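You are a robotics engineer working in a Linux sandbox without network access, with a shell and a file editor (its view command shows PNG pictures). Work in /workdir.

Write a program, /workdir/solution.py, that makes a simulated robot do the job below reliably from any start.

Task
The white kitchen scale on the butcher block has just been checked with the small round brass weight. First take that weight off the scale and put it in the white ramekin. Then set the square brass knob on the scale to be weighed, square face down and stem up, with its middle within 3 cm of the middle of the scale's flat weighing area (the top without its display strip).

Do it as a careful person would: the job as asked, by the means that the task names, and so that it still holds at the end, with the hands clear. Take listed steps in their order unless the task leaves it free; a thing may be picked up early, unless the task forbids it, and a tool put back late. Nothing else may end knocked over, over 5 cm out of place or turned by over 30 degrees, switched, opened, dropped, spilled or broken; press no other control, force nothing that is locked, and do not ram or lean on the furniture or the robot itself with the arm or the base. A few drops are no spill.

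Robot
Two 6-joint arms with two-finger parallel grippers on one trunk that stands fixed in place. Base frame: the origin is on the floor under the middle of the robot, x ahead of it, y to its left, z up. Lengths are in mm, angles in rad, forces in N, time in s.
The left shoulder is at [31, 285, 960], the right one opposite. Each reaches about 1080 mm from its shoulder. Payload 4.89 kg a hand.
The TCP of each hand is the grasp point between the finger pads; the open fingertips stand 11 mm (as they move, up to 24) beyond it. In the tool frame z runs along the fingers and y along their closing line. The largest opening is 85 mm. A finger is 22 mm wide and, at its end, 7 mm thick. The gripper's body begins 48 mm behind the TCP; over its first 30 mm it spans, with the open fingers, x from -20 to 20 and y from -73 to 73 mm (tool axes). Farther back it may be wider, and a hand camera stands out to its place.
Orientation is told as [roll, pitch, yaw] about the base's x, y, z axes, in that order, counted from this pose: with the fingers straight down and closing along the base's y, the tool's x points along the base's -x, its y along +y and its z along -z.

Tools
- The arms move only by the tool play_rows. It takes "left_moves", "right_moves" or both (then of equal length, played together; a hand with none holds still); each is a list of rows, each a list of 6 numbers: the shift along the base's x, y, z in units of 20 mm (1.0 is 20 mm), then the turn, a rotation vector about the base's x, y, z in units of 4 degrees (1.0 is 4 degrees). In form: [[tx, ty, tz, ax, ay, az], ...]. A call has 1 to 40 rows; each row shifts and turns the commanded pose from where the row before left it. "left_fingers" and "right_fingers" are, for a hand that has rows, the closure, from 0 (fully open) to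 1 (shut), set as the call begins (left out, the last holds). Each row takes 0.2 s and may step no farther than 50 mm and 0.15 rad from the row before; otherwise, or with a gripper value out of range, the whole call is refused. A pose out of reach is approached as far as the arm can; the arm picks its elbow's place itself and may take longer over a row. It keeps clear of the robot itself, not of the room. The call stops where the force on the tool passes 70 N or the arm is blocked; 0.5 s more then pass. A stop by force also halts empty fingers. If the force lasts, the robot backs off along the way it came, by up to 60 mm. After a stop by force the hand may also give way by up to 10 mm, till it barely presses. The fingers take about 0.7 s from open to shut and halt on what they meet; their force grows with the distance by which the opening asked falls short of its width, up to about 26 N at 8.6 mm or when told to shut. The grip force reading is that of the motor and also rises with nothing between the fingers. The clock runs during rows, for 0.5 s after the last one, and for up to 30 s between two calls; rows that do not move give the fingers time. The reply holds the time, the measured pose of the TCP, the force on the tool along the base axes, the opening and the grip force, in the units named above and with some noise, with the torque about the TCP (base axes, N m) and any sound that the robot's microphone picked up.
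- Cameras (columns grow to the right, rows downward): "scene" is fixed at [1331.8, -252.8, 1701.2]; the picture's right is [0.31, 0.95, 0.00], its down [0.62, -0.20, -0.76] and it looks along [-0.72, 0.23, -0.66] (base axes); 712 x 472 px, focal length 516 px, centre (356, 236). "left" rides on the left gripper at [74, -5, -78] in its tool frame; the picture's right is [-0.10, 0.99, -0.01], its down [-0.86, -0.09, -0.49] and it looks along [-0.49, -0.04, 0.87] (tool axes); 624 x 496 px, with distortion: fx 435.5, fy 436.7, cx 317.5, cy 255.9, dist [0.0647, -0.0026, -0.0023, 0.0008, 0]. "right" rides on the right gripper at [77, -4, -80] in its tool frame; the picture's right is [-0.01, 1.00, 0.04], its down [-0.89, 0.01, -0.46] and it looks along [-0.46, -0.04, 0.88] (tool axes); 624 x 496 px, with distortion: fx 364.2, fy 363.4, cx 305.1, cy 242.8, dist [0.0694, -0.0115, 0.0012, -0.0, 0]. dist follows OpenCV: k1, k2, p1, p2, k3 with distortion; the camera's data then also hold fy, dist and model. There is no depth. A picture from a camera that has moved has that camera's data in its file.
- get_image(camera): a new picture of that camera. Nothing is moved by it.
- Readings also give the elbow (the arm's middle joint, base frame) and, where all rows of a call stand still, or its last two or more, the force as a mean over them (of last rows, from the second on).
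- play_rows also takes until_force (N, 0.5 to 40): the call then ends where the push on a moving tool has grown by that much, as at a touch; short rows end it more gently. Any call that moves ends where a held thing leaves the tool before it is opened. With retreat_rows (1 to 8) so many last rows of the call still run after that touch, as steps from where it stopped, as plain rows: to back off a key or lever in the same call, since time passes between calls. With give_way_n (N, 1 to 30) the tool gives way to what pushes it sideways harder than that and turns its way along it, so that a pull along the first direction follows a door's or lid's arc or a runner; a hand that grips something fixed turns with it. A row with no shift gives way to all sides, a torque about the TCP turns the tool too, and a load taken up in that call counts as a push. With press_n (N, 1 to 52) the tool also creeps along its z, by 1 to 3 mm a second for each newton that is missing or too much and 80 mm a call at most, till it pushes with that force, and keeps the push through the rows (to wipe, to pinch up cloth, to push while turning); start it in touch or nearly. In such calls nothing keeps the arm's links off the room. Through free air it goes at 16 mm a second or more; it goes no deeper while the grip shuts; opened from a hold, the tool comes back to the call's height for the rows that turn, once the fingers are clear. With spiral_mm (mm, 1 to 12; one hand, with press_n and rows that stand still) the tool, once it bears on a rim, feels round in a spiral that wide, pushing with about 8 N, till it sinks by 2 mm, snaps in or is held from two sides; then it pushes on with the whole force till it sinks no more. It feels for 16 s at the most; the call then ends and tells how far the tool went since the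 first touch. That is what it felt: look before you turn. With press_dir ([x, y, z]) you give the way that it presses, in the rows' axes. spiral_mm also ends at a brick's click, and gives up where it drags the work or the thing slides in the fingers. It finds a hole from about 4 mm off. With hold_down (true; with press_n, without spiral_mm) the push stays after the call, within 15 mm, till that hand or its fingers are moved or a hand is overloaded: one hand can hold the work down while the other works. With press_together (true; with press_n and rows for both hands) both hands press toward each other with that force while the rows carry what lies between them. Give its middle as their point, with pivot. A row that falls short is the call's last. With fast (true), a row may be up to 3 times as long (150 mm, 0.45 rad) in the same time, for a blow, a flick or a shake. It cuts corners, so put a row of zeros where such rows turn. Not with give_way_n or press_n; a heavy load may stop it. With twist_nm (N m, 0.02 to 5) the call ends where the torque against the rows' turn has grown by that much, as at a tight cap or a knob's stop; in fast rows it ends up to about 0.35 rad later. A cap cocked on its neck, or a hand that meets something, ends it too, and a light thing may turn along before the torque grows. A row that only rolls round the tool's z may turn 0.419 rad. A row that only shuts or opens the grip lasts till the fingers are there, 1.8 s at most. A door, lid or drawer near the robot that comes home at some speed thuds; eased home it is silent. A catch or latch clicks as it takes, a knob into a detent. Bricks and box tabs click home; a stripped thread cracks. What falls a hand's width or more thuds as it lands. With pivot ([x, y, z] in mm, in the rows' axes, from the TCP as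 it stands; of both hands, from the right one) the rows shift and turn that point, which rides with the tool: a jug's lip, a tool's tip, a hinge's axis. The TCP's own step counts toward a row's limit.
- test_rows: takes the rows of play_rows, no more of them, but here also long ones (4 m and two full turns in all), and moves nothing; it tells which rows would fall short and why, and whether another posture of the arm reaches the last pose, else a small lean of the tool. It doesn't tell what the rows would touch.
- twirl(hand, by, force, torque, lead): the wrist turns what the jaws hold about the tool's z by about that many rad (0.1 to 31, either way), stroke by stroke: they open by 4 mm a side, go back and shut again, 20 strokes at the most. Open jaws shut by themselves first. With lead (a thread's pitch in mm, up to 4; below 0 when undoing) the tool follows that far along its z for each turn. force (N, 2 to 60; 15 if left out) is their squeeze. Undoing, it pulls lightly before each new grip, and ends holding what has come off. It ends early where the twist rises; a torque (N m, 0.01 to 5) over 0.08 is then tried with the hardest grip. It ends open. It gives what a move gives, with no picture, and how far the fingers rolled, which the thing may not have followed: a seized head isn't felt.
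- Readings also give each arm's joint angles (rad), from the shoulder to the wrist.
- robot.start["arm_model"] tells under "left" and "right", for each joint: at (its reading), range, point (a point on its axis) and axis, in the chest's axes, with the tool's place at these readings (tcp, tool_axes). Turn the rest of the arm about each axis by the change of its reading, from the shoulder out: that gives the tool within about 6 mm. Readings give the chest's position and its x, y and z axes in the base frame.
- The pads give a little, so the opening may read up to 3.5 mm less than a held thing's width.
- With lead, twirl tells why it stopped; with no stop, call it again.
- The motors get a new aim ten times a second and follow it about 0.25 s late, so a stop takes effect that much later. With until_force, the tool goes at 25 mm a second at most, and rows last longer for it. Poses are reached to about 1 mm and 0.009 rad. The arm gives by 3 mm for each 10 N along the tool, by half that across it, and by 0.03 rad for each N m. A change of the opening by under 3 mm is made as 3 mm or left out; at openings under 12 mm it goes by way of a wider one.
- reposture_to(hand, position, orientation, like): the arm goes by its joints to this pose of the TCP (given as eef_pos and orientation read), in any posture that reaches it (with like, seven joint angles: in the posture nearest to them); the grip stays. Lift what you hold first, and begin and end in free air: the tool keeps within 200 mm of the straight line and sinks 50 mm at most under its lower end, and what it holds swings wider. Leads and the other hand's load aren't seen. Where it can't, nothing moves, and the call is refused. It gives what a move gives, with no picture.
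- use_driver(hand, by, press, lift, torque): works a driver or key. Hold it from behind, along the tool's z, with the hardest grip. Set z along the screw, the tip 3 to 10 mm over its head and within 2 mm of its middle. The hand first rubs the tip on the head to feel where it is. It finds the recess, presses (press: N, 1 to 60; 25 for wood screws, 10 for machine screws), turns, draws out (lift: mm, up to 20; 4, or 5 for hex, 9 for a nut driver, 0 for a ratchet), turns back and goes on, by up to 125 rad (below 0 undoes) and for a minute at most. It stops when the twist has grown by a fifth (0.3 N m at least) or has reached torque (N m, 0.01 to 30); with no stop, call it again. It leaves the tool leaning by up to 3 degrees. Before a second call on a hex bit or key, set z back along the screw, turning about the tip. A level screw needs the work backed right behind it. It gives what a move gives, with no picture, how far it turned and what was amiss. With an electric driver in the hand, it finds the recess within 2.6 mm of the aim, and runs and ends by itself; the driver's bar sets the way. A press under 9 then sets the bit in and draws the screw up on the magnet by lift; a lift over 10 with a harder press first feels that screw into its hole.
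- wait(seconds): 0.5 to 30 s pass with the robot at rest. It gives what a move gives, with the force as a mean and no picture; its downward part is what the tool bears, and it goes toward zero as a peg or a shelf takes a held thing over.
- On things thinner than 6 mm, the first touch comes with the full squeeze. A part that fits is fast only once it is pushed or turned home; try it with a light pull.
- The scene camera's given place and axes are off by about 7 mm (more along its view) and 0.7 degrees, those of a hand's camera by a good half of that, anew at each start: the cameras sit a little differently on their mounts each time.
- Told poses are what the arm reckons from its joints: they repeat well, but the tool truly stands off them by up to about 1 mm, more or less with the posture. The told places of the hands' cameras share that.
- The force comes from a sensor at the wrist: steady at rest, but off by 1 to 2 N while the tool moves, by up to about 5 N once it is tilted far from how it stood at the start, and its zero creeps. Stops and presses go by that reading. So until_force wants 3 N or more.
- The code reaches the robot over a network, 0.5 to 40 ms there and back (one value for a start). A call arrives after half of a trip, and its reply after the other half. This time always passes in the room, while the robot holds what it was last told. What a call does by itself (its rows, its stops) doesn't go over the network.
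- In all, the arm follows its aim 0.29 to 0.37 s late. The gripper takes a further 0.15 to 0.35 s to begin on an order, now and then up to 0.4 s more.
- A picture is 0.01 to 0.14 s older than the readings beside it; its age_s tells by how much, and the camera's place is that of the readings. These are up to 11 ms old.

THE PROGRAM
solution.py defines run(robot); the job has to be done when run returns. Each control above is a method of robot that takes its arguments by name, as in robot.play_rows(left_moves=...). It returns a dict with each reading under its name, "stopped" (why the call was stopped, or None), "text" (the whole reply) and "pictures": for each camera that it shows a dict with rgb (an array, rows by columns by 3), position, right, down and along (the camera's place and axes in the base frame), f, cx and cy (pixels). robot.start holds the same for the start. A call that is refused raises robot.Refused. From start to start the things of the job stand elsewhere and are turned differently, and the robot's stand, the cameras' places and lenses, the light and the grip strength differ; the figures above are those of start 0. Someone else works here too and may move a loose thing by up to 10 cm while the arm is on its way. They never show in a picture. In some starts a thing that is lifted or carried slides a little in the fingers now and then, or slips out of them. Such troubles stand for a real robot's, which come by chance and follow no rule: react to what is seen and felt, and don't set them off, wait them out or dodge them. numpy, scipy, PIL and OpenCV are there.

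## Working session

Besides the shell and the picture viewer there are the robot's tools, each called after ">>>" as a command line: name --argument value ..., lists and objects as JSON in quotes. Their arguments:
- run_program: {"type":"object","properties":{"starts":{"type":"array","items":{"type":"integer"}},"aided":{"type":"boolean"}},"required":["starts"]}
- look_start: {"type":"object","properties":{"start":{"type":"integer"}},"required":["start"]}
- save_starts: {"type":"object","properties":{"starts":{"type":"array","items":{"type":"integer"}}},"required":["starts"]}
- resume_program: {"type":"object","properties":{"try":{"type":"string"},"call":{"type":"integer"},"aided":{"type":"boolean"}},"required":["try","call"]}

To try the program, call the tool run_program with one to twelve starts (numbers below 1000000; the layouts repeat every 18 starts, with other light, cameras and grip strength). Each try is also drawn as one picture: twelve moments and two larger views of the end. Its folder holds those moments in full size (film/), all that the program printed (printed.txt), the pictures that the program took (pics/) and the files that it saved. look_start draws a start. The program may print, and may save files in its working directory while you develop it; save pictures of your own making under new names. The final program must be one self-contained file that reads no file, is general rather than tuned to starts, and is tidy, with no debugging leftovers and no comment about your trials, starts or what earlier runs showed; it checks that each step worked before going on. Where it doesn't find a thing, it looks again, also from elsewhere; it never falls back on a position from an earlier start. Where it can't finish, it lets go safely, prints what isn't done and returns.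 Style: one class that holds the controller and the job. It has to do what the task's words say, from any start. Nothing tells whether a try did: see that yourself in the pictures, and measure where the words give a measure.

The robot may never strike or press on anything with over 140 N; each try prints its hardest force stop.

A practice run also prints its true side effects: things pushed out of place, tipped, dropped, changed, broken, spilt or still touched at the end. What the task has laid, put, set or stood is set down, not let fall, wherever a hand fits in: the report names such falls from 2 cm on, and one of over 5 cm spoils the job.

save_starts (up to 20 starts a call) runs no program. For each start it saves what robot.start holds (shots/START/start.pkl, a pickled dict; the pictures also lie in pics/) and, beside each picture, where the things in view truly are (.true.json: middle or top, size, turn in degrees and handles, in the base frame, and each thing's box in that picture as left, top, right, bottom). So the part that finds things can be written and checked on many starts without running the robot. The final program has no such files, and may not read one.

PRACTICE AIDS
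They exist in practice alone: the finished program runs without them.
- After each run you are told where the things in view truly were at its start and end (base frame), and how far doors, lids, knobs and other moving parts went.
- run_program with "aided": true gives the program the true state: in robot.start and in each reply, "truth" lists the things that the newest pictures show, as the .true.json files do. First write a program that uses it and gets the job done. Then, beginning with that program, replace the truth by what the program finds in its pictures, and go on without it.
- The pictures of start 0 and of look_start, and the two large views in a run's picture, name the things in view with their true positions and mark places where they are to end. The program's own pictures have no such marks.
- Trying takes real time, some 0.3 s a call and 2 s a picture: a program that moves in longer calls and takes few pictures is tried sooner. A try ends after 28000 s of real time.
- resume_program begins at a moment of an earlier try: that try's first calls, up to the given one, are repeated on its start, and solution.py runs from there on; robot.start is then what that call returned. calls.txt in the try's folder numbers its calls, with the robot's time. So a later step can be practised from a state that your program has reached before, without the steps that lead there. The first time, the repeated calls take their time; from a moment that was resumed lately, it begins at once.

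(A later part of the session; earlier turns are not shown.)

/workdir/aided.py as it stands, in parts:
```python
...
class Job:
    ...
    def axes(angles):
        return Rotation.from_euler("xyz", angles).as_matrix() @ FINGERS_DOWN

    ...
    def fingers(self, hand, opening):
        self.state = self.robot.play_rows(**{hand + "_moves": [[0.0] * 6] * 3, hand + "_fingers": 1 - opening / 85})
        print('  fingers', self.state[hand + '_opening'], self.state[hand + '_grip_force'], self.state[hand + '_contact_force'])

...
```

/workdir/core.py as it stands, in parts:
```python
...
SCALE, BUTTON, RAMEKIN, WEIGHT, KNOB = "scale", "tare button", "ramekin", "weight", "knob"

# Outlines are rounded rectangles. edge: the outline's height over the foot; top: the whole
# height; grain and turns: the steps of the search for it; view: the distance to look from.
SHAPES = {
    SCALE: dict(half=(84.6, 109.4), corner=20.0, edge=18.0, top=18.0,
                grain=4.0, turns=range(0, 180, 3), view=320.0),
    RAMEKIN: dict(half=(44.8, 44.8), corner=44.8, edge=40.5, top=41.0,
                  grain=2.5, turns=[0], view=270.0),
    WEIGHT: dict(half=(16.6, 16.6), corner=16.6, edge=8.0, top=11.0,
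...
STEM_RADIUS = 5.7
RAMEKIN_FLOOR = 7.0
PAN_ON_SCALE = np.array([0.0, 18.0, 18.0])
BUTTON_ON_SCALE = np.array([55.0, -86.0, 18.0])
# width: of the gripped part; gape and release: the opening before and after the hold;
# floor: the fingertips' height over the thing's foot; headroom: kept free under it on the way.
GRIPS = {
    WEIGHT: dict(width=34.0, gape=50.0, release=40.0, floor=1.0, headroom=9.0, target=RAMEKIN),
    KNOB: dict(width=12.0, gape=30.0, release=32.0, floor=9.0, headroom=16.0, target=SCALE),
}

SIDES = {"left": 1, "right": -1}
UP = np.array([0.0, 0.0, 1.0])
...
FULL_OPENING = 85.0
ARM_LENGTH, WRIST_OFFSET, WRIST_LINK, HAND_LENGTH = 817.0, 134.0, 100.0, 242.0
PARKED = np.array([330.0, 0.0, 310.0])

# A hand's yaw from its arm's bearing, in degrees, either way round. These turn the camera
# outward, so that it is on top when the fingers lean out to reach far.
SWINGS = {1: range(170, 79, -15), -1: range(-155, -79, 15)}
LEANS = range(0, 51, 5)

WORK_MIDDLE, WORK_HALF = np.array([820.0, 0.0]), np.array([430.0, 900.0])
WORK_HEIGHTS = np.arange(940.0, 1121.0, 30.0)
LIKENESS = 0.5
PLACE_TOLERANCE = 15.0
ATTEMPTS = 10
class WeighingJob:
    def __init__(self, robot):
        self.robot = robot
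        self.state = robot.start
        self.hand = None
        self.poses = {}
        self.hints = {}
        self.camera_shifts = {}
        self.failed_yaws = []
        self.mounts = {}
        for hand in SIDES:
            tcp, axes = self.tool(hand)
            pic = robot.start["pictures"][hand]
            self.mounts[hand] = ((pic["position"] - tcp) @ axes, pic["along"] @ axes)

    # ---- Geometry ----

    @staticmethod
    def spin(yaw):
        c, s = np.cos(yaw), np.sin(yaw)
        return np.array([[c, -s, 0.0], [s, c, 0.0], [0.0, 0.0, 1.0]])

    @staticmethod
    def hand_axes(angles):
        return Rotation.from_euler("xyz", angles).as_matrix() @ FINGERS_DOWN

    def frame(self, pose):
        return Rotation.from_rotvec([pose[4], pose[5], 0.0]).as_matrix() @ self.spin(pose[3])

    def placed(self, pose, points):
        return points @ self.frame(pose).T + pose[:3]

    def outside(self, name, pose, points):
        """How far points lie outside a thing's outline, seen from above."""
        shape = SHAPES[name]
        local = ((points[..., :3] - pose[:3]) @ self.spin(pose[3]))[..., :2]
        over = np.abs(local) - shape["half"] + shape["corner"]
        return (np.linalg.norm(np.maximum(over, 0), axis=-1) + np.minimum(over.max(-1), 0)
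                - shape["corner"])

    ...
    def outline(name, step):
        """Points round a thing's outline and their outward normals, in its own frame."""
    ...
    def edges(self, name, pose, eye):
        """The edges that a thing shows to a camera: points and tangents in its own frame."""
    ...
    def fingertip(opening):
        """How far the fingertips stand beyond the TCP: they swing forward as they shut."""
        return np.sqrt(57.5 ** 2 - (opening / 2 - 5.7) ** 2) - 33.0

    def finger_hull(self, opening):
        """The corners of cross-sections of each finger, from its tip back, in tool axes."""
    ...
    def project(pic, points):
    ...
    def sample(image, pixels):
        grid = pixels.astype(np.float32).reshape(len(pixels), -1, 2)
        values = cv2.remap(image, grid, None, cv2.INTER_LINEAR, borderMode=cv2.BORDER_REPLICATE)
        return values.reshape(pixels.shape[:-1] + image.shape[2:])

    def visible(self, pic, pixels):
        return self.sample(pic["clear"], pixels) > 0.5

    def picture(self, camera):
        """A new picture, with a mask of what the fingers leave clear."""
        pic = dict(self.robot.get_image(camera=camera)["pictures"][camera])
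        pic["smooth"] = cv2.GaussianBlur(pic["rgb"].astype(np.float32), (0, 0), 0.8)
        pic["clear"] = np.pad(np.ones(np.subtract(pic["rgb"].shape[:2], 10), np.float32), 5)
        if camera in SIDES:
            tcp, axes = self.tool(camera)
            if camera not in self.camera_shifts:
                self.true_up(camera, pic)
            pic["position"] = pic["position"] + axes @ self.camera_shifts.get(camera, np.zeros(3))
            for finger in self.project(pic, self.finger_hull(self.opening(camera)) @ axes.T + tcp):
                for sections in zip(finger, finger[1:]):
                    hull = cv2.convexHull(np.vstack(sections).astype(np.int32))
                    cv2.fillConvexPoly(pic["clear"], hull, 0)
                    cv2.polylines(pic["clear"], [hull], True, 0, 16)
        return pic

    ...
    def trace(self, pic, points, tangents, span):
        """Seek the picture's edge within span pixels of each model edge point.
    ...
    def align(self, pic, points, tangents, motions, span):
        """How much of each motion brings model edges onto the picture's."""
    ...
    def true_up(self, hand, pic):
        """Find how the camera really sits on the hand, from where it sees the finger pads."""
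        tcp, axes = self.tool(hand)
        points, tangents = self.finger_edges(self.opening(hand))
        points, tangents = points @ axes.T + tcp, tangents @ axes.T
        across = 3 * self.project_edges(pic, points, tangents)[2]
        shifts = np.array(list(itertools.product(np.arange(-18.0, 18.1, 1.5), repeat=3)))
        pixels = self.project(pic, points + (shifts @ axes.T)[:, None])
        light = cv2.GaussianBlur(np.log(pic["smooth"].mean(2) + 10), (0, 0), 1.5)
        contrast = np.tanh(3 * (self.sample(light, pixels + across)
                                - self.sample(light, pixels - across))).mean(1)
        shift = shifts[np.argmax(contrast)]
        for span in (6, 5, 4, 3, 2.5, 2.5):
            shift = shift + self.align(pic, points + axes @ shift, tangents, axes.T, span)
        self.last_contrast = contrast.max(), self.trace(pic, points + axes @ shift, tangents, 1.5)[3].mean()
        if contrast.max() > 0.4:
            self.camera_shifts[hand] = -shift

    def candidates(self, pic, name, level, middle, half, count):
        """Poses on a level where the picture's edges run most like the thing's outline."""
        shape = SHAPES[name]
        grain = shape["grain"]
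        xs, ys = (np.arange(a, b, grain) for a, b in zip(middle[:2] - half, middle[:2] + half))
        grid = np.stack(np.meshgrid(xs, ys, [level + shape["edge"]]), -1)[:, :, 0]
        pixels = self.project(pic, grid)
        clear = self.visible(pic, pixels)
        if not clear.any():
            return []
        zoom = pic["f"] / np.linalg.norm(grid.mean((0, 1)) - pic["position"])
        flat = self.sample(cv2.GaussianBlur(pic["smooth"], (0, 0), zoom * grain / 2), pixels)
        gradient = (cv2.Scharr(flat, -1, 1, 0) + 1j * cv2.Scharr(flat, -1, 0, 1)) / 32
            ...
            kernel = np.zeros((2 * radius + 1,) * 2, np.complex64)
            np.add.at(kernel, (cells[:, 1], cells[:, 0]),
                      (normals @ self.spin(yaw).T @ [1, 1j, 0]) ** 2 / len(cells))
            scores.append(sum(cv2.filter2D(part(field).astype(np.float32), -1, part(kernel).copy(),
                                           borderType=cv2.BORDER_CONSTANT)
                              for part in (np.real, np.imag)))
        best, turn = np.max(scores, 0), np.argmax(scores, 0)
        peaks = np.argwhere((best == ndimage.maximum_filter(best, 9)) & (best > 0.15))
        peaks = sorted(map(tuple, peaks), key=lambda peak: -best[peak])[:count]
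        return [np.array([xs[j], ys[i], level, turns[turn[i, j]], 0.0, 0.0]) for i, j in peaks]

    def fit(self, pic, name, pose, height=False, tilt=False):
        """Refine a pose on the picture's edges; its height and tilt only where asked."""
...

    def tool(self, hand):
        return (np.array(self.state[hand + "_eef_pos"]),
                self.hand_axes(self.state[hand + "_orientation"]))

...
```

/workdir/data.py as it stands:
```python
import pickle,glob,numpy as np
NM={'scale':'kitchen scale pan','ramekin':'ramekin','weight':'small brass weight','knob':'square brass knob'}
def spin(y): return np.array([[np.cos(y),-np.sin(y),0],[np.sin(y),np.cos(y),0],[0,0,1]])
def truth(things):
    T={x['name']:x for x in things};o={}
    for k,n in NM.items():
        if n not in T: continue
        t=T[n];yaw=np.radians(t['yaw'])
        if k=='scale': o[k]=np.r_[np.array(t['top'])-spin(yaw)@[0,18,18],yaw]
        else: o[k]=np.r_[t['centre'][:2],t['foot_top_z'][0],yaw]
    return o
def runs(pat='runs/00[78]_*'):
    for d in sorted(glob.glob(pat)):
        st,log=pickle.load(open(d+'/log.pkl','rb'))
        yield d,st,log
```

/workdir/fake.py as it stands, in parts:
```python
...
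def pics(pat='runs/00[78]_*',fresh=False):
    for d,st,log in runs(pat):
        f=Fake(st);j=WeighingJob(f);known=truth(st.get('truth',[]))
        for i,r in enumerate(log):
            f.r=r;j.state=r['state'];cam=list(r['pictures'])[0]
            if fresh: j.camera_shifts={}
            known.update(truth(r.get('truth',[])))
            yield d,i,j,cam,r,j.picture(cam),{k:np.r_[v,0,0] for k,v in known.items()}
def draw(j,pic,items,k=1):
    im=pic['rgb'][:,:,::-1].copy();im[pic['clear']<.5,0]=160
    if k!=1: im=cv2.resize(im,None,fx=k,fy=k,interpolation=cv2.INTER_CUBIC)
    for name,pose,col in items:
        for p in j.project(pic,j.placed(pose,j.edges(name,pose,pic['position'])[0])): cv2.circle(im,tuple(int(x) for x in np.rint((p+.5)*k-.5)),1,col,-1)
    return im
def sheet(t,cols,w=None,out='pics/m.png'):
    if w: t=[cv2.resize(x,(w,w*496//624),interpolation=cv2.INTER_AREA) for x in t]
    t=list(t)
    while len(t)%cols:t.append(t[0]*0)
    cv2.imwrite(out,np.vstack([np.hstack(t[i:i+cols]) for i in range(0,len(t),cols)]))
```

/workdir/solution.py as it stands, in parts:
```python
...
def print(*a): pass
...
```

```bash
cd /workdir && cp core.py core_half.py && python - <<'E'
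s=open('core_half.py').read()
head=s[:s.index('    def tool(self, hand):')]
def rep(a,b):
    global head
    assert head.count(a)==1,a
    head=head.replace(a,b)
rep('''# Outlines are rounded rectangles. edge: the outline's height over the foot; top: the whole
# height; grain and turns: the steps of the search for it; view: the distance to look from.
''','''# Outlines are rounded rectangles. edge, top and floor: the heights of the outline, of the whole
# and of what it carries; grain and turns: the steps of the search; view: how far to look from.
''')
rep('edge=18.0, top=18.0,','edge=18.0, top=18.0, floor=18.0,')
rep('edge=40.5, top=41.0,','edge=40.5, top=41.0, floor=7.0,')
rep('RAMEKIN_FLOOR = 7.0\n','')
rep('''# floor: the fingertips' height over the thing's foot; headroom: kept free under it on the way.
GRIPS = {
    WEIGHT: dict(width=34.0, gape=50.0, release=40.0, floor=1.0, headroom=9.0, target=RAMEKIN),
    KNOB: dict(width=12.0, gape=30.0, release=32.0, floor=9.0, headroom=16.0, target=SCALE),
}''','''# tips: the fingertips' height over the thing's foot; headroom: kept free under it on the way.
GRIPS = {
    WEIGHT: dict(width=34.0, gape=50.0, release=40.0, tips=1.0, headroom=8.0, target=RAMEKIN),
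    KNOB: dict(width=12.0, gape=30.0, release=32.0, tips=13.0, headroom=18.0, target=SCALE),
}''')
rep('PARKED = np.array([330.0, 0.0, 310.0])\n','PARKED = np.array([330.0, 0.0, 310.0])\nHOVER_HEIGHT = 84.0\n')
rep('''WORK_MIDDLE, WORK_HALF = np.array([820.0, 0.0]), np.array([430.0, 900.0])
WORK_HEIGHTS = np.arange(940.0, 1121.0, 30.0)
''','''# The space before the robot that is searched.
WORK_MIDDLE, WORK_HALF = np.array([820.0, 0.0, 1030.0]), np.array([430.0, 900.0])
''')
rep('''        self.hand = None
        self.poses = {}
        self.hints = {}
        self.camera_shifts = {}
        self.failed_yaws = []
''','''        self.hand = "left"
        self.way = 1
        self.held = None
        self.poses = {}
        self.overview = None
        self.latest = None
        self.failed_yaws = []
        self.camera_shifts = dict.fromkeys(SIDES, np.zeros(3))
        self.pad_contrasts = dict.fromkeys(SIDES, 0.25)
''')
rep('''            if camera not in self.camera_shifts:
                self.true_up(camera, pic)
            pic["position"] = pic["position"] + axes @ self.camera_shifts.get(camera, np.zeros(3))
''','''            if self.opening(camera) > FULL_OPENING - 5:
                self.true_up(camera, pic)
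            pic["position"] = pic["position"] + axes @ self.camera_shifts[camera]
''')
rep('''        shift = shifts[np.argmax(contrast)]
        for span in (6, 5, 4, 3, 2.5, 2.5):
            shift = shift + self.align(pic, points + axes @ shift, tangents, axes.T, span)
        self.last_contrast = contrast.max(), self.trace(pic, points + axes @ shift, tangents, 1.5)[3].mean()
        if contrast.max() > 0.4:
            self.camera_shifts[hand] = -shift
''','''        if contrast.max() > self.pad_contrasts[hand]:
            shift = shifts[np.argmax(contrast)]
            for span in (6, 5, 4, 3, 2.5, 2.5):
                shift = shift + self.align(pic, points + axes @ shift, tangents, axes.T, span)
            self.camera_shifts[hand], self.pad_contrasts[hand] = -shift, contrast.max()
''')
rep('''    def candidates(self, pic, name, level, middle, half, count):
        """Poses on a level where the picture's edges run most like the thing's outline."""
        shape = SHAPES[name]
        grain = shape["grain"]
''','''    def candidates(self, pic, name, middle, half):
        """Poses in a level region where the picture's edges run most like the thing's outline."""
        shape = SHAPES[name]
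        grain, level = shape["grain"], middle[2]
''')
rep("key=lambda peak: -best[peak])[:count]","key=lambda peak: -best[peak])[:4 + best.size // 50000]")
rep('''    # ---- Geometry ----
''','''    # ---- Readings ----

    def tool(self, hand):
        return (np.array(self.state[hand + "_eef_pos"]),
                self.hand_axes(self.state[hand + "_orientation"]))

    def opening(self, hand):
        return self.state[hand + "_opening"]

    def here(self):
        """The working hand's place and angles, its yaw counted within the wrist's range."""
        tcp = self.tool(self.hand)[0]
        angles = np.array(self.state[self.hand + "_orientation"])
        middle = self.stance(self.hand, tcp, 0, (SWINGS[1][0] + SWINGS[-1][0]) / 2)[2]
        angles[2] = middle + (angles[2] - middle + np.pi) % (2 * np.pi) - np.pi
        return tcp, angles

    def holding(self):
        if self.held and abs(self.opening(self.hand) - GRIPS[self.held]["width"]) > 5:
            self.held = None
        return self.held is not None

    # ---- Geometry ----
''')
tail='''    def likeness(self, pic, name, pose, hidden=0.2):
        """From 0 to 1, how well the picture shows a thing at a pose.

        Its edges have to be there, and it may not be dark. Edges out of sight count as hidden.
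        """
        points, tangents = self.edges(name, pose, pic["position"])
        zoom = pic["f"] / np.linalg.norm(pose[:3] - pic["position"])
        pixels, _, _, quality = self.trace(pic, self.placed(pose, points),
                                           tangents @ self.frame(pose).T,
                                           max(1.25, 0.8 * zoom * SHAPES[name]["grain"]))
        seen = self.visible(pic, pixels)
        if not seen.any():
            return hidden
        inside = self.project(pic, self.placed(pose, points[seen] * [0.88, 0.88, 1]))
        light = np.median(self.sample(pic["smooth"], inside).max(1)) / pic["bright"]
        return np.where(seen, quality * min(1.0, light / 0.6) ** 2, hidden).mean()

    # ---- Finding things ----

    def block(self):
        return self.poses[SCALE][2]

    def regions(self, pic, name, middle, half):
        """The level regions in which to search: at several heights until the block's is known."""
        if SCALE not in self.poses:
            spread = 0.14 * (pic["position"][2] - middle[2])
            return [(middle[:3] + rise * UP, half) for rise in np.linspace(-spread, spread, 7)]
        holders = (SCALE, RAMEKIN) if name in GRIPS else ()
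        return [(np.r_[middle[:2], self.block()], half)] + [
            (self.poses[holder][:3] + SHAPES[holder]["floor"] * UP, np.hypot(*SHAPES[holder]["half"]))
            for holder in holders]

    def matches(self, pic, name, middle, half):
        return [self.fit(pic, name, pose, height=SCALE not in self.poses)
                for region in self.regions(pic, name, middle, half)
                for pose in self.candidates(pic, name, *region)]

    def stands(self, pose):
        """Whether a brass thing can stand so: on the scale, in the ramekin or beside both."""
        rise = pose[2] - self.block()
        for holder in (SCALE, RAMEKIN):
            gap = self.outside(holder, self.poses[holder], pose)
            if gap < 9:
                return gap < 2 and abs(rise - SHAPES[holder]["floor"]) < 3.5
        return abs(rise) < 3.5

    def leaning(self, pic, name, poses):
        """Fit again those poses that lie by the scale's edge, as if the thing leaned on it."""
        for pose in poses:
            gap = self.outside(SCALE, self.poses[SCALE], pose)
            if -5 < gap < 30:
                outward = self.outside(SCALE, self.poses[SCALE], pose[:3] + np.eye(3)) - gap
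                ray = pose[:3] - pic["position"]
                foot = pose[:3] + ray * (self.block() + 11 - pose[2]) / ray[2]
                pose = np.r_[foot, pose[3], 0.5 * np.cross(UP, outward)[:2]]
                pose = self.fit(pic, name, self.fit(pic, name, pose), tilt=True)
                if 0.25 < np.hypot(*pose[4:]) < 0.9:
                    yield pose

    def orient(self, pic, pose):
        """Turn the scale's pose so that its tare button is where the picture shows a dark spot."""
        def lightness(pose):
            ring = np.array([self.spin(angle) @ [7.5, 0, 0] for angle in np.arange(0, 6.2, 0.25)])
            pixels = self.project(pic, self.placed(pose, BUTTON_ON_SCALE + ring))
            light = self.sample(pic["smooth"], pixels).max(1) / pic["bright"]
            return np.where(self.visible(pic, pixels), light, 0.65).mean()

        return min(pose, pose + [0, 0, 0, np.pi, 0, 0], key=lightness)

    def spot(self, name, near):
        """Seek a thing round a point in the latest hand picture, and note its pose if it shows."""
        pic = self.latest
        poses = self.matches(pic, name, near, pic["position"][2] - near[2])
        if name in GRIPS:
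            poses = [*filter(self.stands, poses), *self.leaning(pic, name, poses)]
        scores = [self.likeness(pic, name, pose) - 0.1 * np.hypot(*pose[4:]) for pose in poses]
        if max(scores, default=0) < LIKENESS:
            return False
        pose = poses[np.argmax(scores)]
        if name == SCALE:
            pose = self.orient(pic, self.fit(pic, name, pose, height=True))
        self.poses[name] = pose
        return True

    def hints(self, name):
        """The few places where the scene camera's picture looks most like a thing."""
        poses = self.matches(self.overview, name, WORK_MIDDLE, WORK_HALF)
        places = []
        for pose in sorted(poses, key=lambda pose: -self.likeness(self.overview, name, pose)):
            if all(np.linalg.norm((pose - place)[:2]) > 80 for place in places):
                places.append(pose)
        return places[:3]

    def viewpoints(self, name):
        """Points to look at for a thing and distances to look from, the likeliest first."""
        view = SHAPES[name]["view"]
        if name in self.poses:
            yield self.poses[name], view
            yield self.poses[name], view + 110
        else:
            yield from ((place, view) for place in self.hints(name))
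        self.survey()
        yield from ((place, view + 50) for place in self.hints(name))
        origin = self.poses.get(name, self.poses.get(SCALE, WORK_MIDDLE))[:3]
        grid = [np.r_[WORK_MIDDLE[:2] + WORK_HALF * (x, y), origin[2]]
                for x in (-0.4, 0.3) for y in np.linspace(-0.8, 0.8, 7)]
        for point in sorted(grid, key=lambda point: np.linalg.norm(point - origin)):
            yield point, view + 90

    def locate(self, name):
        """Find a thing with a hand camera, looking from elsewhere for as long as it doesn't show."""
        for point, distance in self.viewpoints(name):
            for _ in range(3):
                self.look(point, distance)
                if not self.spot(name, point):
                    break
                if np.linalg.norm(self.poses[name][:2] - point[:2]) < 50:
                    return
                point, distance = self.poses[name], SHAPES[name]["view"]
        raise RuntimeError(f"the {name} can't be found")

    # ---- Reach and grips ----

    def root(self, hand):
        start = self.robot.start
        return start["chest position"] + np.dot(start["arm_model"][hand]["point"][0],
                                                start["chest axes"])

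    def stance(self, hand, point, lean, swing):
        """The angles of a hand at a point, from its lean and its swing in degrees."""
        offset = point[:3] - self.root(hand)
        bearing = np.arctan2(offset[1], offset[0])
        return np.array([0.0, np.radians(lean), bearing + SIDES[hand] * np.radians(swing)])

    def slack(self, hand, tcp, angles):
        """What the arm has to spare at a pose, of its length and of room by the parked hand."""
        along = self.hand_axes(angles)[:, 2]
        wrist = tcp - HAND_LENGTH * along
        idle = next(self.root(other) + PARKED for other in SIDES if other != hand)
        room = np.linalg.norm((wrist - idle)[:2]) - 280
        wrist = wrist - self.root(hand)
        heading = (np.arctan2(wrist[1], wrist[0])
                   + SIDES[hand] * np.arcsin(min(1.0, WRIST_OFFSET / np.hypot(*wrist[:2]))))
        normal = self.spin(heading)[:, 1]
        link = np.cross(along, normal)
        stretch = wrist - normal * (wrist @ normal) - WRIST_LINK * link / np.linalg.norm(link)
        return min(room, ARM_LENGTH - np.linalg.norm(stretch) - 6)

    def grip_point(self, name, pose, angles):
        """Where the TCP is while it holds a thing at a pose."""
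        grip = GRIPS[name]
        spot = pose[:3] + self.frame(pose)[:, 2] * [1, 1, 0] * (grip["tips"] + 6)
        behind = self.spin(angles[2])[:, 0] * 11 * (1 - angles[1] / np.radians(45))
        lowest_corner = spot + behind + grip["tips"] * UP
        return lowest_corner + self.hand_axes(angles) @ [11, 0, -self.fingertip(grip["width"])]

    def hover(self, tcp, angles):
        """The point up and back from a low one at which the fingers clear all on the block."""
        along = self.hand_axes(angles)[:, 2]
        rise = max(0.0, self.block() + HOVER_HEIGHT - tcp[2])
        return tcp + rise * (0.3 * UP + 0.7 * along / along[2])

    def goal(self, name, angles=(0.0, 0.0, 0.0)):
        """Where a thing is to stand. In the ramekin, room is left behind for leaning fingers."""
        if name == KNOB:
            return np.r_[self.placed(self.poses[SCALE], PAN_ON_SCALE), 0, 0, 0]
        ahead = -self.spin(angles[2])[:2, 0] * min(13.0, 12 * np.tan(angles[1]))
        return np.r_[self.poses[RAMEKIN][:2] + ahead, self.block() + SHAPES[RAMEKIN]["floor"], 0, 0, 0]

    def crowding(self, name, tcp, angles):
        """How far the closing fingers come into a margin round the things near by."""
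        scale = self.poses[SCALE]
        button = np.r_[self.placed(scale, BUTTON_ON_SCALE), scale[3:]]
        hulls = np.array([self.finger_hull(GRIPS[name][key]) for key in ("gape", "width")])
        points = hulls @ self.hand_axes(angles).T + tcp
        total = 0.0
        for other, pose in {**self.poses, BUTTON: button}.items():
            if other != name and self.outside(other, pose, self.poses[name]) > 0:
                depth = np.minimum(7 - self.outside(other, pose, points),
                                   pose[2] + SHAPES[other]["top"] + 6 - points[..., 2])
                total += max(0.0, depth.max())
        return total

    def plan(self, name):
        """Choose the hand, lean and swing that take a thing most freely and reach its goal."""
        options = []
        for hand, way, lean in itertools.product(SIDES, SWINGS, LEANS):
            end = self.stance(hand, self.goal(name), lean, SWINGS[way][0])
            drop = self.grip_point(name, self.goal(name, end), end)
            if self.slack(hand, drop + 45 * UP, end) < 0:
                continue
            for swing in SWINGS[way]:
                angles = self.stance(hand, self.poses[name], lean, swing)
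                tcp = self.grip_point(name, self.poses[name], angles)
                if self.slack(hand, tcp + 45 * UP, angles) < 0:
                    continue
                repeats = sum(np.cos(angles[2] - yaw) ** 8 for yaw in self.failed_yaws)
                cost = (lean + 0.15 * abs(swing - SWINGS[way][0]) + 15 * repeats
                        + 12 * (hand != self.hand) + 12 * (way != self.way)
                        + 3 * self.crowding(name, tcp, angles) ** 2)
                options.append((cost, hand, way, lean, swing))
        if not options:
            raise RuntimeError(f"the {name} is out of reach")
        return min(options)[1:]

    # ---- Motion ----

    def move(self, tcp, angles, step=35.0, opening=None, **options):
        """Move the working hand straight to a pose; tell whether it was stopped on the way."""
        start, facing = self.here()
        count = 1 + int(min(38, max(np.linalg.norm(tcp - start) / step,
                                    np.linalg.norm(angles - facing) / 0.12)))
        path = Rotation.from_euler("xyz", np.linspace(facing, angles, count + 1))
        turns = (path[1:] * path[:-1].inv()).as_rotvec(degrees=True) / 4
        shifts = np.tile((tcp - start) / count / 20, (count, 1))
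        options[self.hand + "_moves"] = np.c_[shifts, turns].tolist() + [[0.0] * 6]
        if opening is not None:
            options[self.hand + "_fingers"] = 1 - opening / FULL_OPENING
            options[self.hand + "_moves"] += [[0.0] * 6] * max(0, 4 - count)
        self.state = self.robot.play_rows(**options)
        return self.state["stopped"] is not None

    def park(self):
        point = self.root(self.hand) + PARKED
        angles = self.stance(self.hand, point, 0, SWINGS[self.way][0])
        tcp, facing = self.here()
        if np.linalg.norm(angles - facing) > np.pi:
            self.move(point, (angles + facing * UP) / 2, step=45)
        if np.linalg.norm(point - tcp) > 10 or np.linalg.norm(angles - facing) > 0.1:
            self.move(point, angles, step=45)

    def use(self, hand, way):
        """Change hands, or turn the wrist the other way round, in the free air by the trunk."""
        if (hand, way) != (self.hand, self.way):
            self.park()
            self.hand, self.way = hand, way
            self.park()

    def survey(self):
        self.park()
        self.overview = self.picture("scene")

    def look(self, point, distance):
        """Take a hand picture of a point, from as straight above as an arm can."""
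        options = []
        for hand, lean in itertools.product(SIDES, range(30, 66, 5)):
            angles = self.stance(hand, point, lean, SWINGS[self.way][0])
            place, along = self.mounts[hand]
            tcp = point[:3] - self.hand_axes(angles) @ (place + distance * along)
            cost = (lean + 8 * (hand != self.hand) + np.linalg.norm(tcp - self.root(hand)) / 20
                    - 20 * min(0.0, self.slack(hand, tcp, angles)))
            options.append((cost, hand, tcp, angles))
        _, hand, tcp, angles = min(options, key=lambda option: option[0])
        self.use(hand, self.way)
        self.move(tcp, angles, opening=FULL_OPENING)
        self.latest = self.picture(hand)

    def feel_down(self, tcp, angles, beyond):
        """Go down by feel to a point or a little beyond; give the height of a touch over it."""
        for _ in range(2):
            above = self.here()[0][2] - tcp[2]
            touched = ((above > 15 and self.move(tcp + 12 * UP, angles, step=5, until_force=4))
                       or self.move(tcp - beyond * UP, angles, step=1.5, until_force=3))
            above = self.here()[0][2] - tcp[2]
            if above < 8:
                break
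        return above if touched else None

    def withdraw(self, opening=None):
        tcp, angles = self.here()
        if opening is not None:
            self.move(tcp, angles, opening=opening)
        self.held = None
        self.move(self.hover(tcp, angles), angles, step=12)

    # ---- The job ----

    def approach(self, name):
        """Hover before a thing until it shows where it was expected; give the hand's angles."""
        for _ in range(6):
            aim = self.poses[name]
            hand, way, lean, swing = self.plan(name)
            if (hand, way) != (self.hand, self.way):
                self.use(hand, way)
            angles = self.stance(hand, aim, lean, swing)
            self.move(self.hover(self.grip_point(name, aim, angles), angles), angles,
                      opening=FULL_OPENING)
            self.latest = self.picture(hand)
            if not self.spot(name, aim):
                self.locate(name)
            elif np.linalg.norm((self.poses[name] - aim)[:3]) < 5:
                return angles
        return None

    def pick(self, name):
        """Take hold of a thing; tell whether it is between the fingers."""
        grip = GRIPS[name]
        angles = self.approach(name)
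        if angles is None:
            return False
        aim = self.poses[name]
        tcp = self.grip_point(name, aim, angles)
        self.move(self.hover(tcp, angles), angles, opening=grip["gape"])
        touch = self.feel_down(tcp, angles, max(0.0, 9 - grip["tips"]))
        if touch is not None:
            growth = self.fingertip(grip["width"]) - self.fingertip(grip["gape"])
            self.move(self.here()[0] + (growth * np.cos(angles[1]) + 1.3) * UP, angles)
        self.latest = self.picture(self.hand)
        if self.spot(name, aim) and np.linalg.norm((self.poses[name] - aim)[:2]) > 6:
            self.withdraw()
            return False
        if touch is None or touch < SHAPES[name]["top"] - grip["tips"] - 7:
            self.move(self.here()[0], angles, opening=0.0)
            self.held = name
        if not self.holding():
            self.failed_yaws.append(angles[2])
            self.withdraw(grip["gape"])
        return self.holding()

    def carry(self, tcp, angles, level):
        """Take the held thing up to a level and along it; tell whether it is still held."""
        start, facing = self.here()
        for point, turn, step in ((start, facing, 10), (tcp, angles, 20)):
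            if self.holding():
                self.move(np.r_[point[:2], level], turn, step=step)
        return self.holding()

    def deliver(self, name):
        """Carry the held thing low to its goal and set it down, or else put it back."""
        grip, origin, target = GRIPS[name], self.poses[name], GRIPS[name]["target"]
        start, facing = self.here()
        angles = self.stance(self.hand, self.goal(name), np.degrees(facing[1]), SWINGS[self.way][0])
        goal = self.goal(name, angles)
        tcp = np.r_[self.grip_point(name, goal, angles)[:2], start[2] + goal[2] - origin[2]]
        gap = self.outside(RAMEKIN, self.poses[RAMEKIN], np.linspace(origin, goal)).min()
        hurdle = self.block() + SHAPES[RAMEKIN if gap < 35 else SCALE]["top"]
        level = start[2] + hurdle + grip["headroom"] - origin[2]
        if self.carry(tcp, angles, level):
            pic = self.picture(self.hand)
            there = self.likeness(pic, target, self.poses[target], LIKENESS + 0.05) > LIKENESS
            touch = self.feel_down(tcp, angles, 8) if there else None
            if (touch is None or touch > 14) and self.carry(start, facing, level):
                self.feel_down(start, facing, 8)
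        if self.holding():
            self.withdraw(grip["release"])
        else:
            print(f"The {name} slipped from the fingers.")
            self.withdraw()

    def in_place(self, name):
        pose = self.poses[name]
        distance = np.linalg.norm((pose - self.goal(name))[:2])
        if name == WEIGHT:
            return distance < SHAPES[RAMEKIN]["half"][0] - SHAPES[WEIGHT]["half"][0]
        return distance < PLACE_TOLERANCE and not pose[4:].any()

    def transfer(self, name):
        """Bring a thing to its goal, trying again until a picture shows it there."""
        self.failed_yaws = []
        for _ in range(ATTEMPTS):
            self.locate(GRIPS[name]["target"])
            if not self.spot(name, self.goal(name)):
                self.locate(name)
            if self.in_place(name):
                return
            if self.pick(name):
                self.deliver(name)
        raise RuntimeError(f"the {name} didn't come to its place in {ATTEMPTS} attempts")

    def run(self):
        pass


def run(robot):
    WeighingJob(robot).run()
'''
open('core.py','w').write(head+tail)
E
cat > t9.py <<'E'
from fake import *
import json,sys,multiprocessing as mp,time
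cv2.setNumThreads(1)
def crop(j,pic,n,p):
    px=j.project(pic,p[:3]+UP*SHAPES[n]['edge']);r=int(np.hypot(*SHAPES[n]['half'])*1.5*pic['f']/np.linalg.norm(p[:3]-pic['position']))+4
    return cv2.resize(cv2.getRectSubPix(draw(j,pic,[(n,p,(0,0,255))]),(2*r,2*r),(float(px[0]),float(px[1]))),(150,150),interpolation=cv2.INTER_AREA)
def work(x):
    R=[];core.LIKENESS=0.01
    for d,i,j,cam,r,pic,T in pics(x):
        if cam=='scene' or len(T)<4: continue
        k,*n0=r['tag'].split();n0=n0[0] if n0 else ''
        if k=='held': continue
        j.latest=pic
        if k=='over':
            R.append(dict(src=(d,i),tag=r['tag'],n=n0,k=k,s=j.likeness(pic,n0,T[n0],.55),neg=[j.likeness(pic,n0,T[n0]+np.r_[25*np.cos(a),25*np.sin(a),0,0,0,0],.55) for a in range(6)]));continue
        for n in (NM if k in('look','check') else (WEIGHT,KNOB)):
            j.poses=dict(T);near=T.get(n0,T[n]).copy()
            if n==SCALE:
                if k!='look': continue
                j.poses={};near[2]=T[SCALE][2]+17
            t0=time.time()
            if not j.spot(n,near): R.append(dict(src=(d,i),tag=r['tag'],n=n,k=k,own=n==n0,s=0,err=np.ones(6)*999,crop=np.zeros((150,150,3),np.uint8),t=0));continue
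            p=j.poses[n];e=p-T[n];e[3]=(e[3]+np.pi)%(2*np.pi)-np.pi
            R.append(dict(src=(d,i),tag=r['tag'],n=n,k=k,own=n==n0,s=j.likeness(pic,n,p)-.1*np.hypot(*p[4:]),err=e,t=time.time()-t0,crop=crop(j,pic,n,p)))
    return R
if __name__=='__main__':
    with mp.Pool() as P: R=sum(P.map(work,sorted(glob.glob('runs/00[789]_*')),1),[])
    pickle.dump(R,open('feat2.pkl','wb'))
E
cat > t10.py <<'E'
from fake import *
R=pickle.load(open('feat2.pkl','rb'));tiles=[]
def tile(r):
    c=r['crop'].copy();cv2.putText(c,f"{r['s']:.2f} {r['k']} {np.linalg.norm(r['err'][:2]):.0f} t{np.hypot(*r['err'][4:]):.1f}",(2,12),0,.4,(0,0,255),1);return c
for n in(SCALE,RAMEKIN):
    X=[r for r in R if r['k']=='over' and r['n']==n];print(n,'over',np.sort([r['s'] for r in X]),'neg',np.percentile([r['neg'] for r in X],[0,50,90,100]))
R=[r for r in R if r['k']!='over'];N=[r for r in R if '009' not in r['src'][0]]
for n in NM:
    for k in('look','hover','around','check'):
        X=[r for r in N if r['n']==n and r['k']==k and r['own']]
        if not X: continue
        ok=[r for r in X if np.linalg.norm(r['err'][:3])<6]
        print(n,k,len(ok),'/',len(X),'s',np.sort([r['s'] for r in ok])[[0,1,2,len(ok)//2]],'maxerr',np.abs([r['err'] for r in ok]).max(0),'bad',[(round(r['s'],2),r['src']) for r in X if np.linalg.norm(r['err'][:3])>=6],'t',round(max(r['t'] for r in X),1))
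    F=sorted([r for r in N if r['n']==n and np.linalg.norm(r['err'][:3])>=6],key=lambda r:-r['s']);tiles+=[tile(r) for r in F[:9]]
tiles+=[tile(r) for r in R if '009' in r['src'][0] and r['own']][:27]
sheet(tiles,9)
E
time python t9.py && python t10.py
```

```text
multiprocessing.pool.RemoteTraceback: 
"""
Traceback (most recent call last):
  File "/workdir/t9.py", line 22, in work
    if not j.spot(n,near): R.append(dict(src=(d,i),tag=r['tag'],n=n,k=k,own=n==n0,s=0,err=np.ones(6)*999,crop=np.zeros((150,150,3),np.uint8),t=0));continue
           ~~~~~~^^^^^^^^
  File "/workdir/core.py", line 403, in spot
    scores = [self.likeness(pic, name, pose) - 0.1 * np.hypot(*pose[4:]) for pose in poses]
              ~~~~~~~~~~~~~^^^^^^^^^^^^^^^^^
  File "/workdir/core.py", line 342, in likeness
    light = np.median(self.sample(pic["smooth"], inside).max(1)) / pic["bright"]
                                                                   ~~~^^^^^^^^^^
KeyError: 'bright'
"""

The above exception was the direct cause of the following exception:

Traceback (most recent call last):
  File "/workdir/t9.py", line 27, in <module>
    with mp.Pool() as P: R=sum(P.map(work,sorted(glob.glob('runs/00[789]_*')),1),[])
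                               ~~~~~^^^^^^^^^^^^^^^^^^^^^^^^^^^^^^^^^^^^^^^^^^^^
KeyError: 'bright'

real	0m12.554s
user	0m22.966s
sys	0m1.321s
```

View /workdir/pics/m.png

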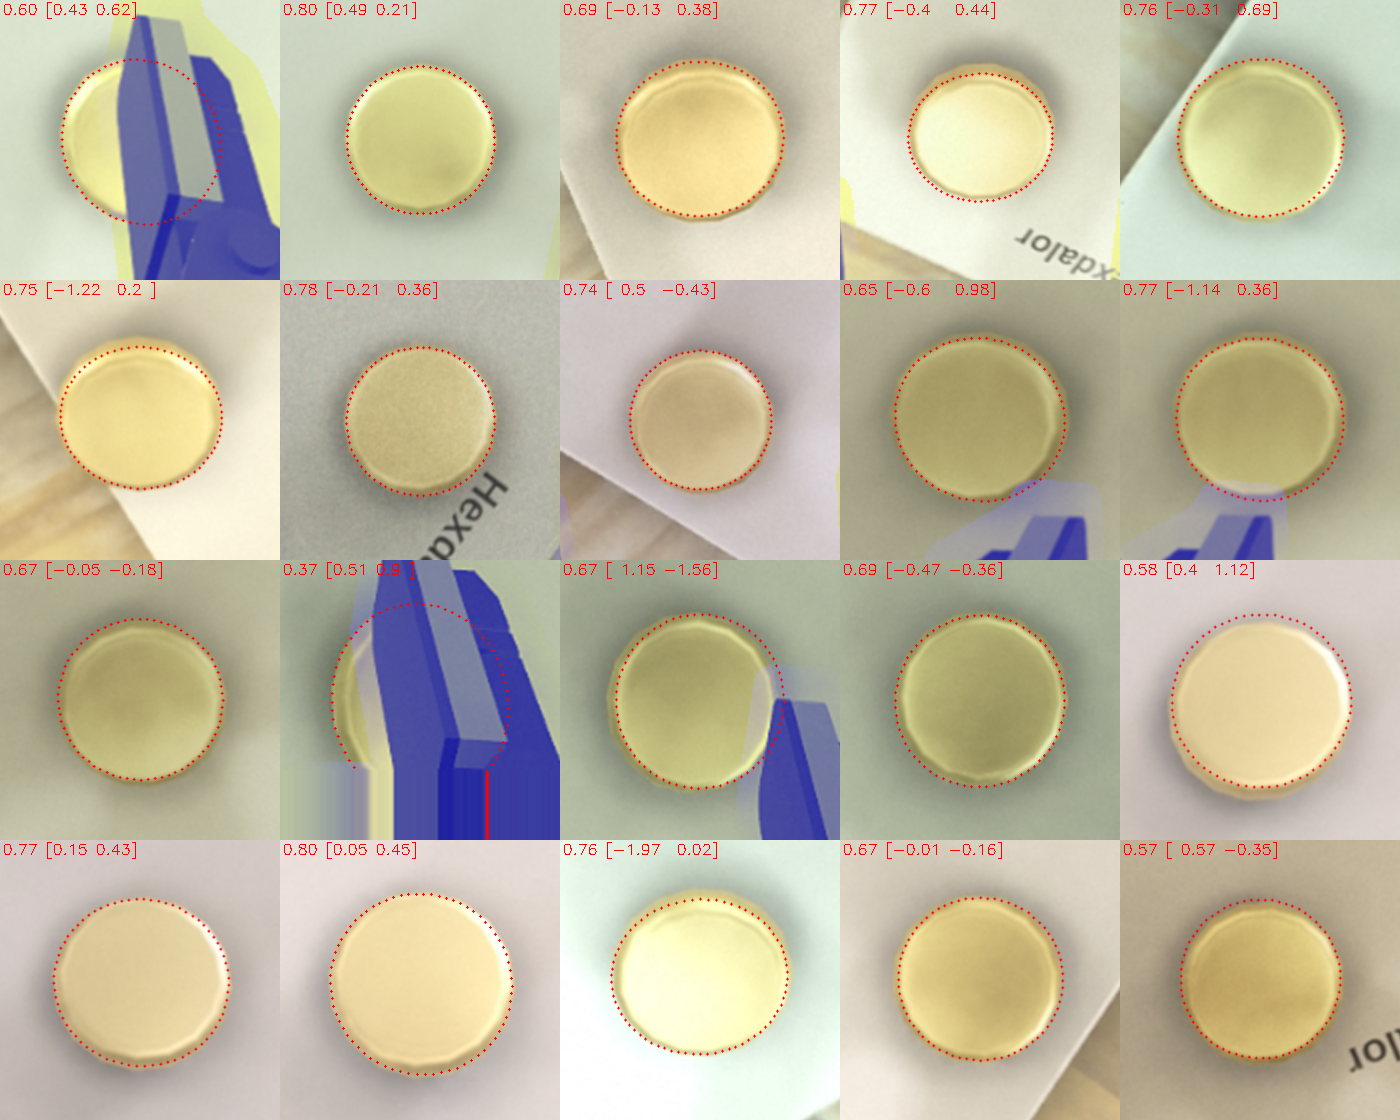

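```bash
cd /workdir && cat > ed.py <<'E'
def rep(a,b,f='core.py'):
    s=open(f).read();assert s.count(a)==1,(s.count(a),a);open(f,'w').write(s.replace(a,b))
def method(name,new,f='core.py'):
    import re
    s=open(f).read();i=s.index(f'    def {name}(');m=re.search(r'\n\n(    def |    @|    # ----|\ndef )',s[i:]);open(f,'w').write(s[:i]+new.rstrip('\n')+s[i+m.start():])
E
python - <<'E'
from ed import *
rep('''        pic["clear"] = np.pad(''','''        pic["bright"] = np.percentile(pic["smooth"].max(2), 80)
        pic["clear"] = np.pad(''')
E
time python t9.py && python t10.py
```

```text
scale over [0.55 0.63 0.66 0.66 0.66 0.67 0.68 0.68 0.69 0.7  0.72 0.72 0.72 0.72 0.73 0.74 0.77] neg [0.31 0.43 0.55 0.64]
ramekin over [0.65 0.75 0.76 0.79 0.79 0.79 0.81 0.81 0.82 0.82 0.83 0.83 0.83 0.84] neg [0.19 0.33 0.46 0.55]
scale look 14 / 14 s [0.86 0.87 0.88 0.93] maxerr [2.11 1.98 2.3  0.02 0.   0.  ] bad [] t 1.6
ramekin look 14 / 14 s [0.94 0.95 0.95 0.96] maxerr [1.52 1.73 0.   3.04 0.   0.  ] bad [] t 0.0
weight hover 20 / 21 s [0.42 0.59 0.63 0.85] maxerr [4.29 2.51 0.   2.79 0.   0.  ] bad [(np.float64(0.3), ('runs/008_start36', 3))] t 0.2
weight around 14 / 14 s [0.77 0.77 0.78 0.8 ] maxerr [1.82 0.89 0.   2.79 0.   0.  ] bad [] t 0.1
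weight check 14 / 14 s [0.86 0.92 0.92 0.94] maxerr [1.63 2.06 0.   2.83 0.   0.  ] bad [] t 0.2
knob look 22 / 22 s [0.9  0.9  0.91 0.93] maxerr [1.91 1.69 0.   3.14 0.   0.  ] bad [] t 0.6
knob hover 22 / 22 s [0.84 0.88 0.88 0.91] maxerr [1.63 1.73 0.   3.14 0.   0.  ] bad [] t 0.5
knob around 22 / 22 s [0.45 0.58 0.59 0.68] maxerr [1.8  1.38 0.   3.14 0.   0.  ] bad [] t 0.4
knob check 14 / 14 s [0.85 0.87 0.87 0.91] maxerr [1.6  1.52 0.   3.14 0.   0.  ] bad [] t 0.5
real	2m15.608s
user	4m6.918s
sys	0m8.132s
```

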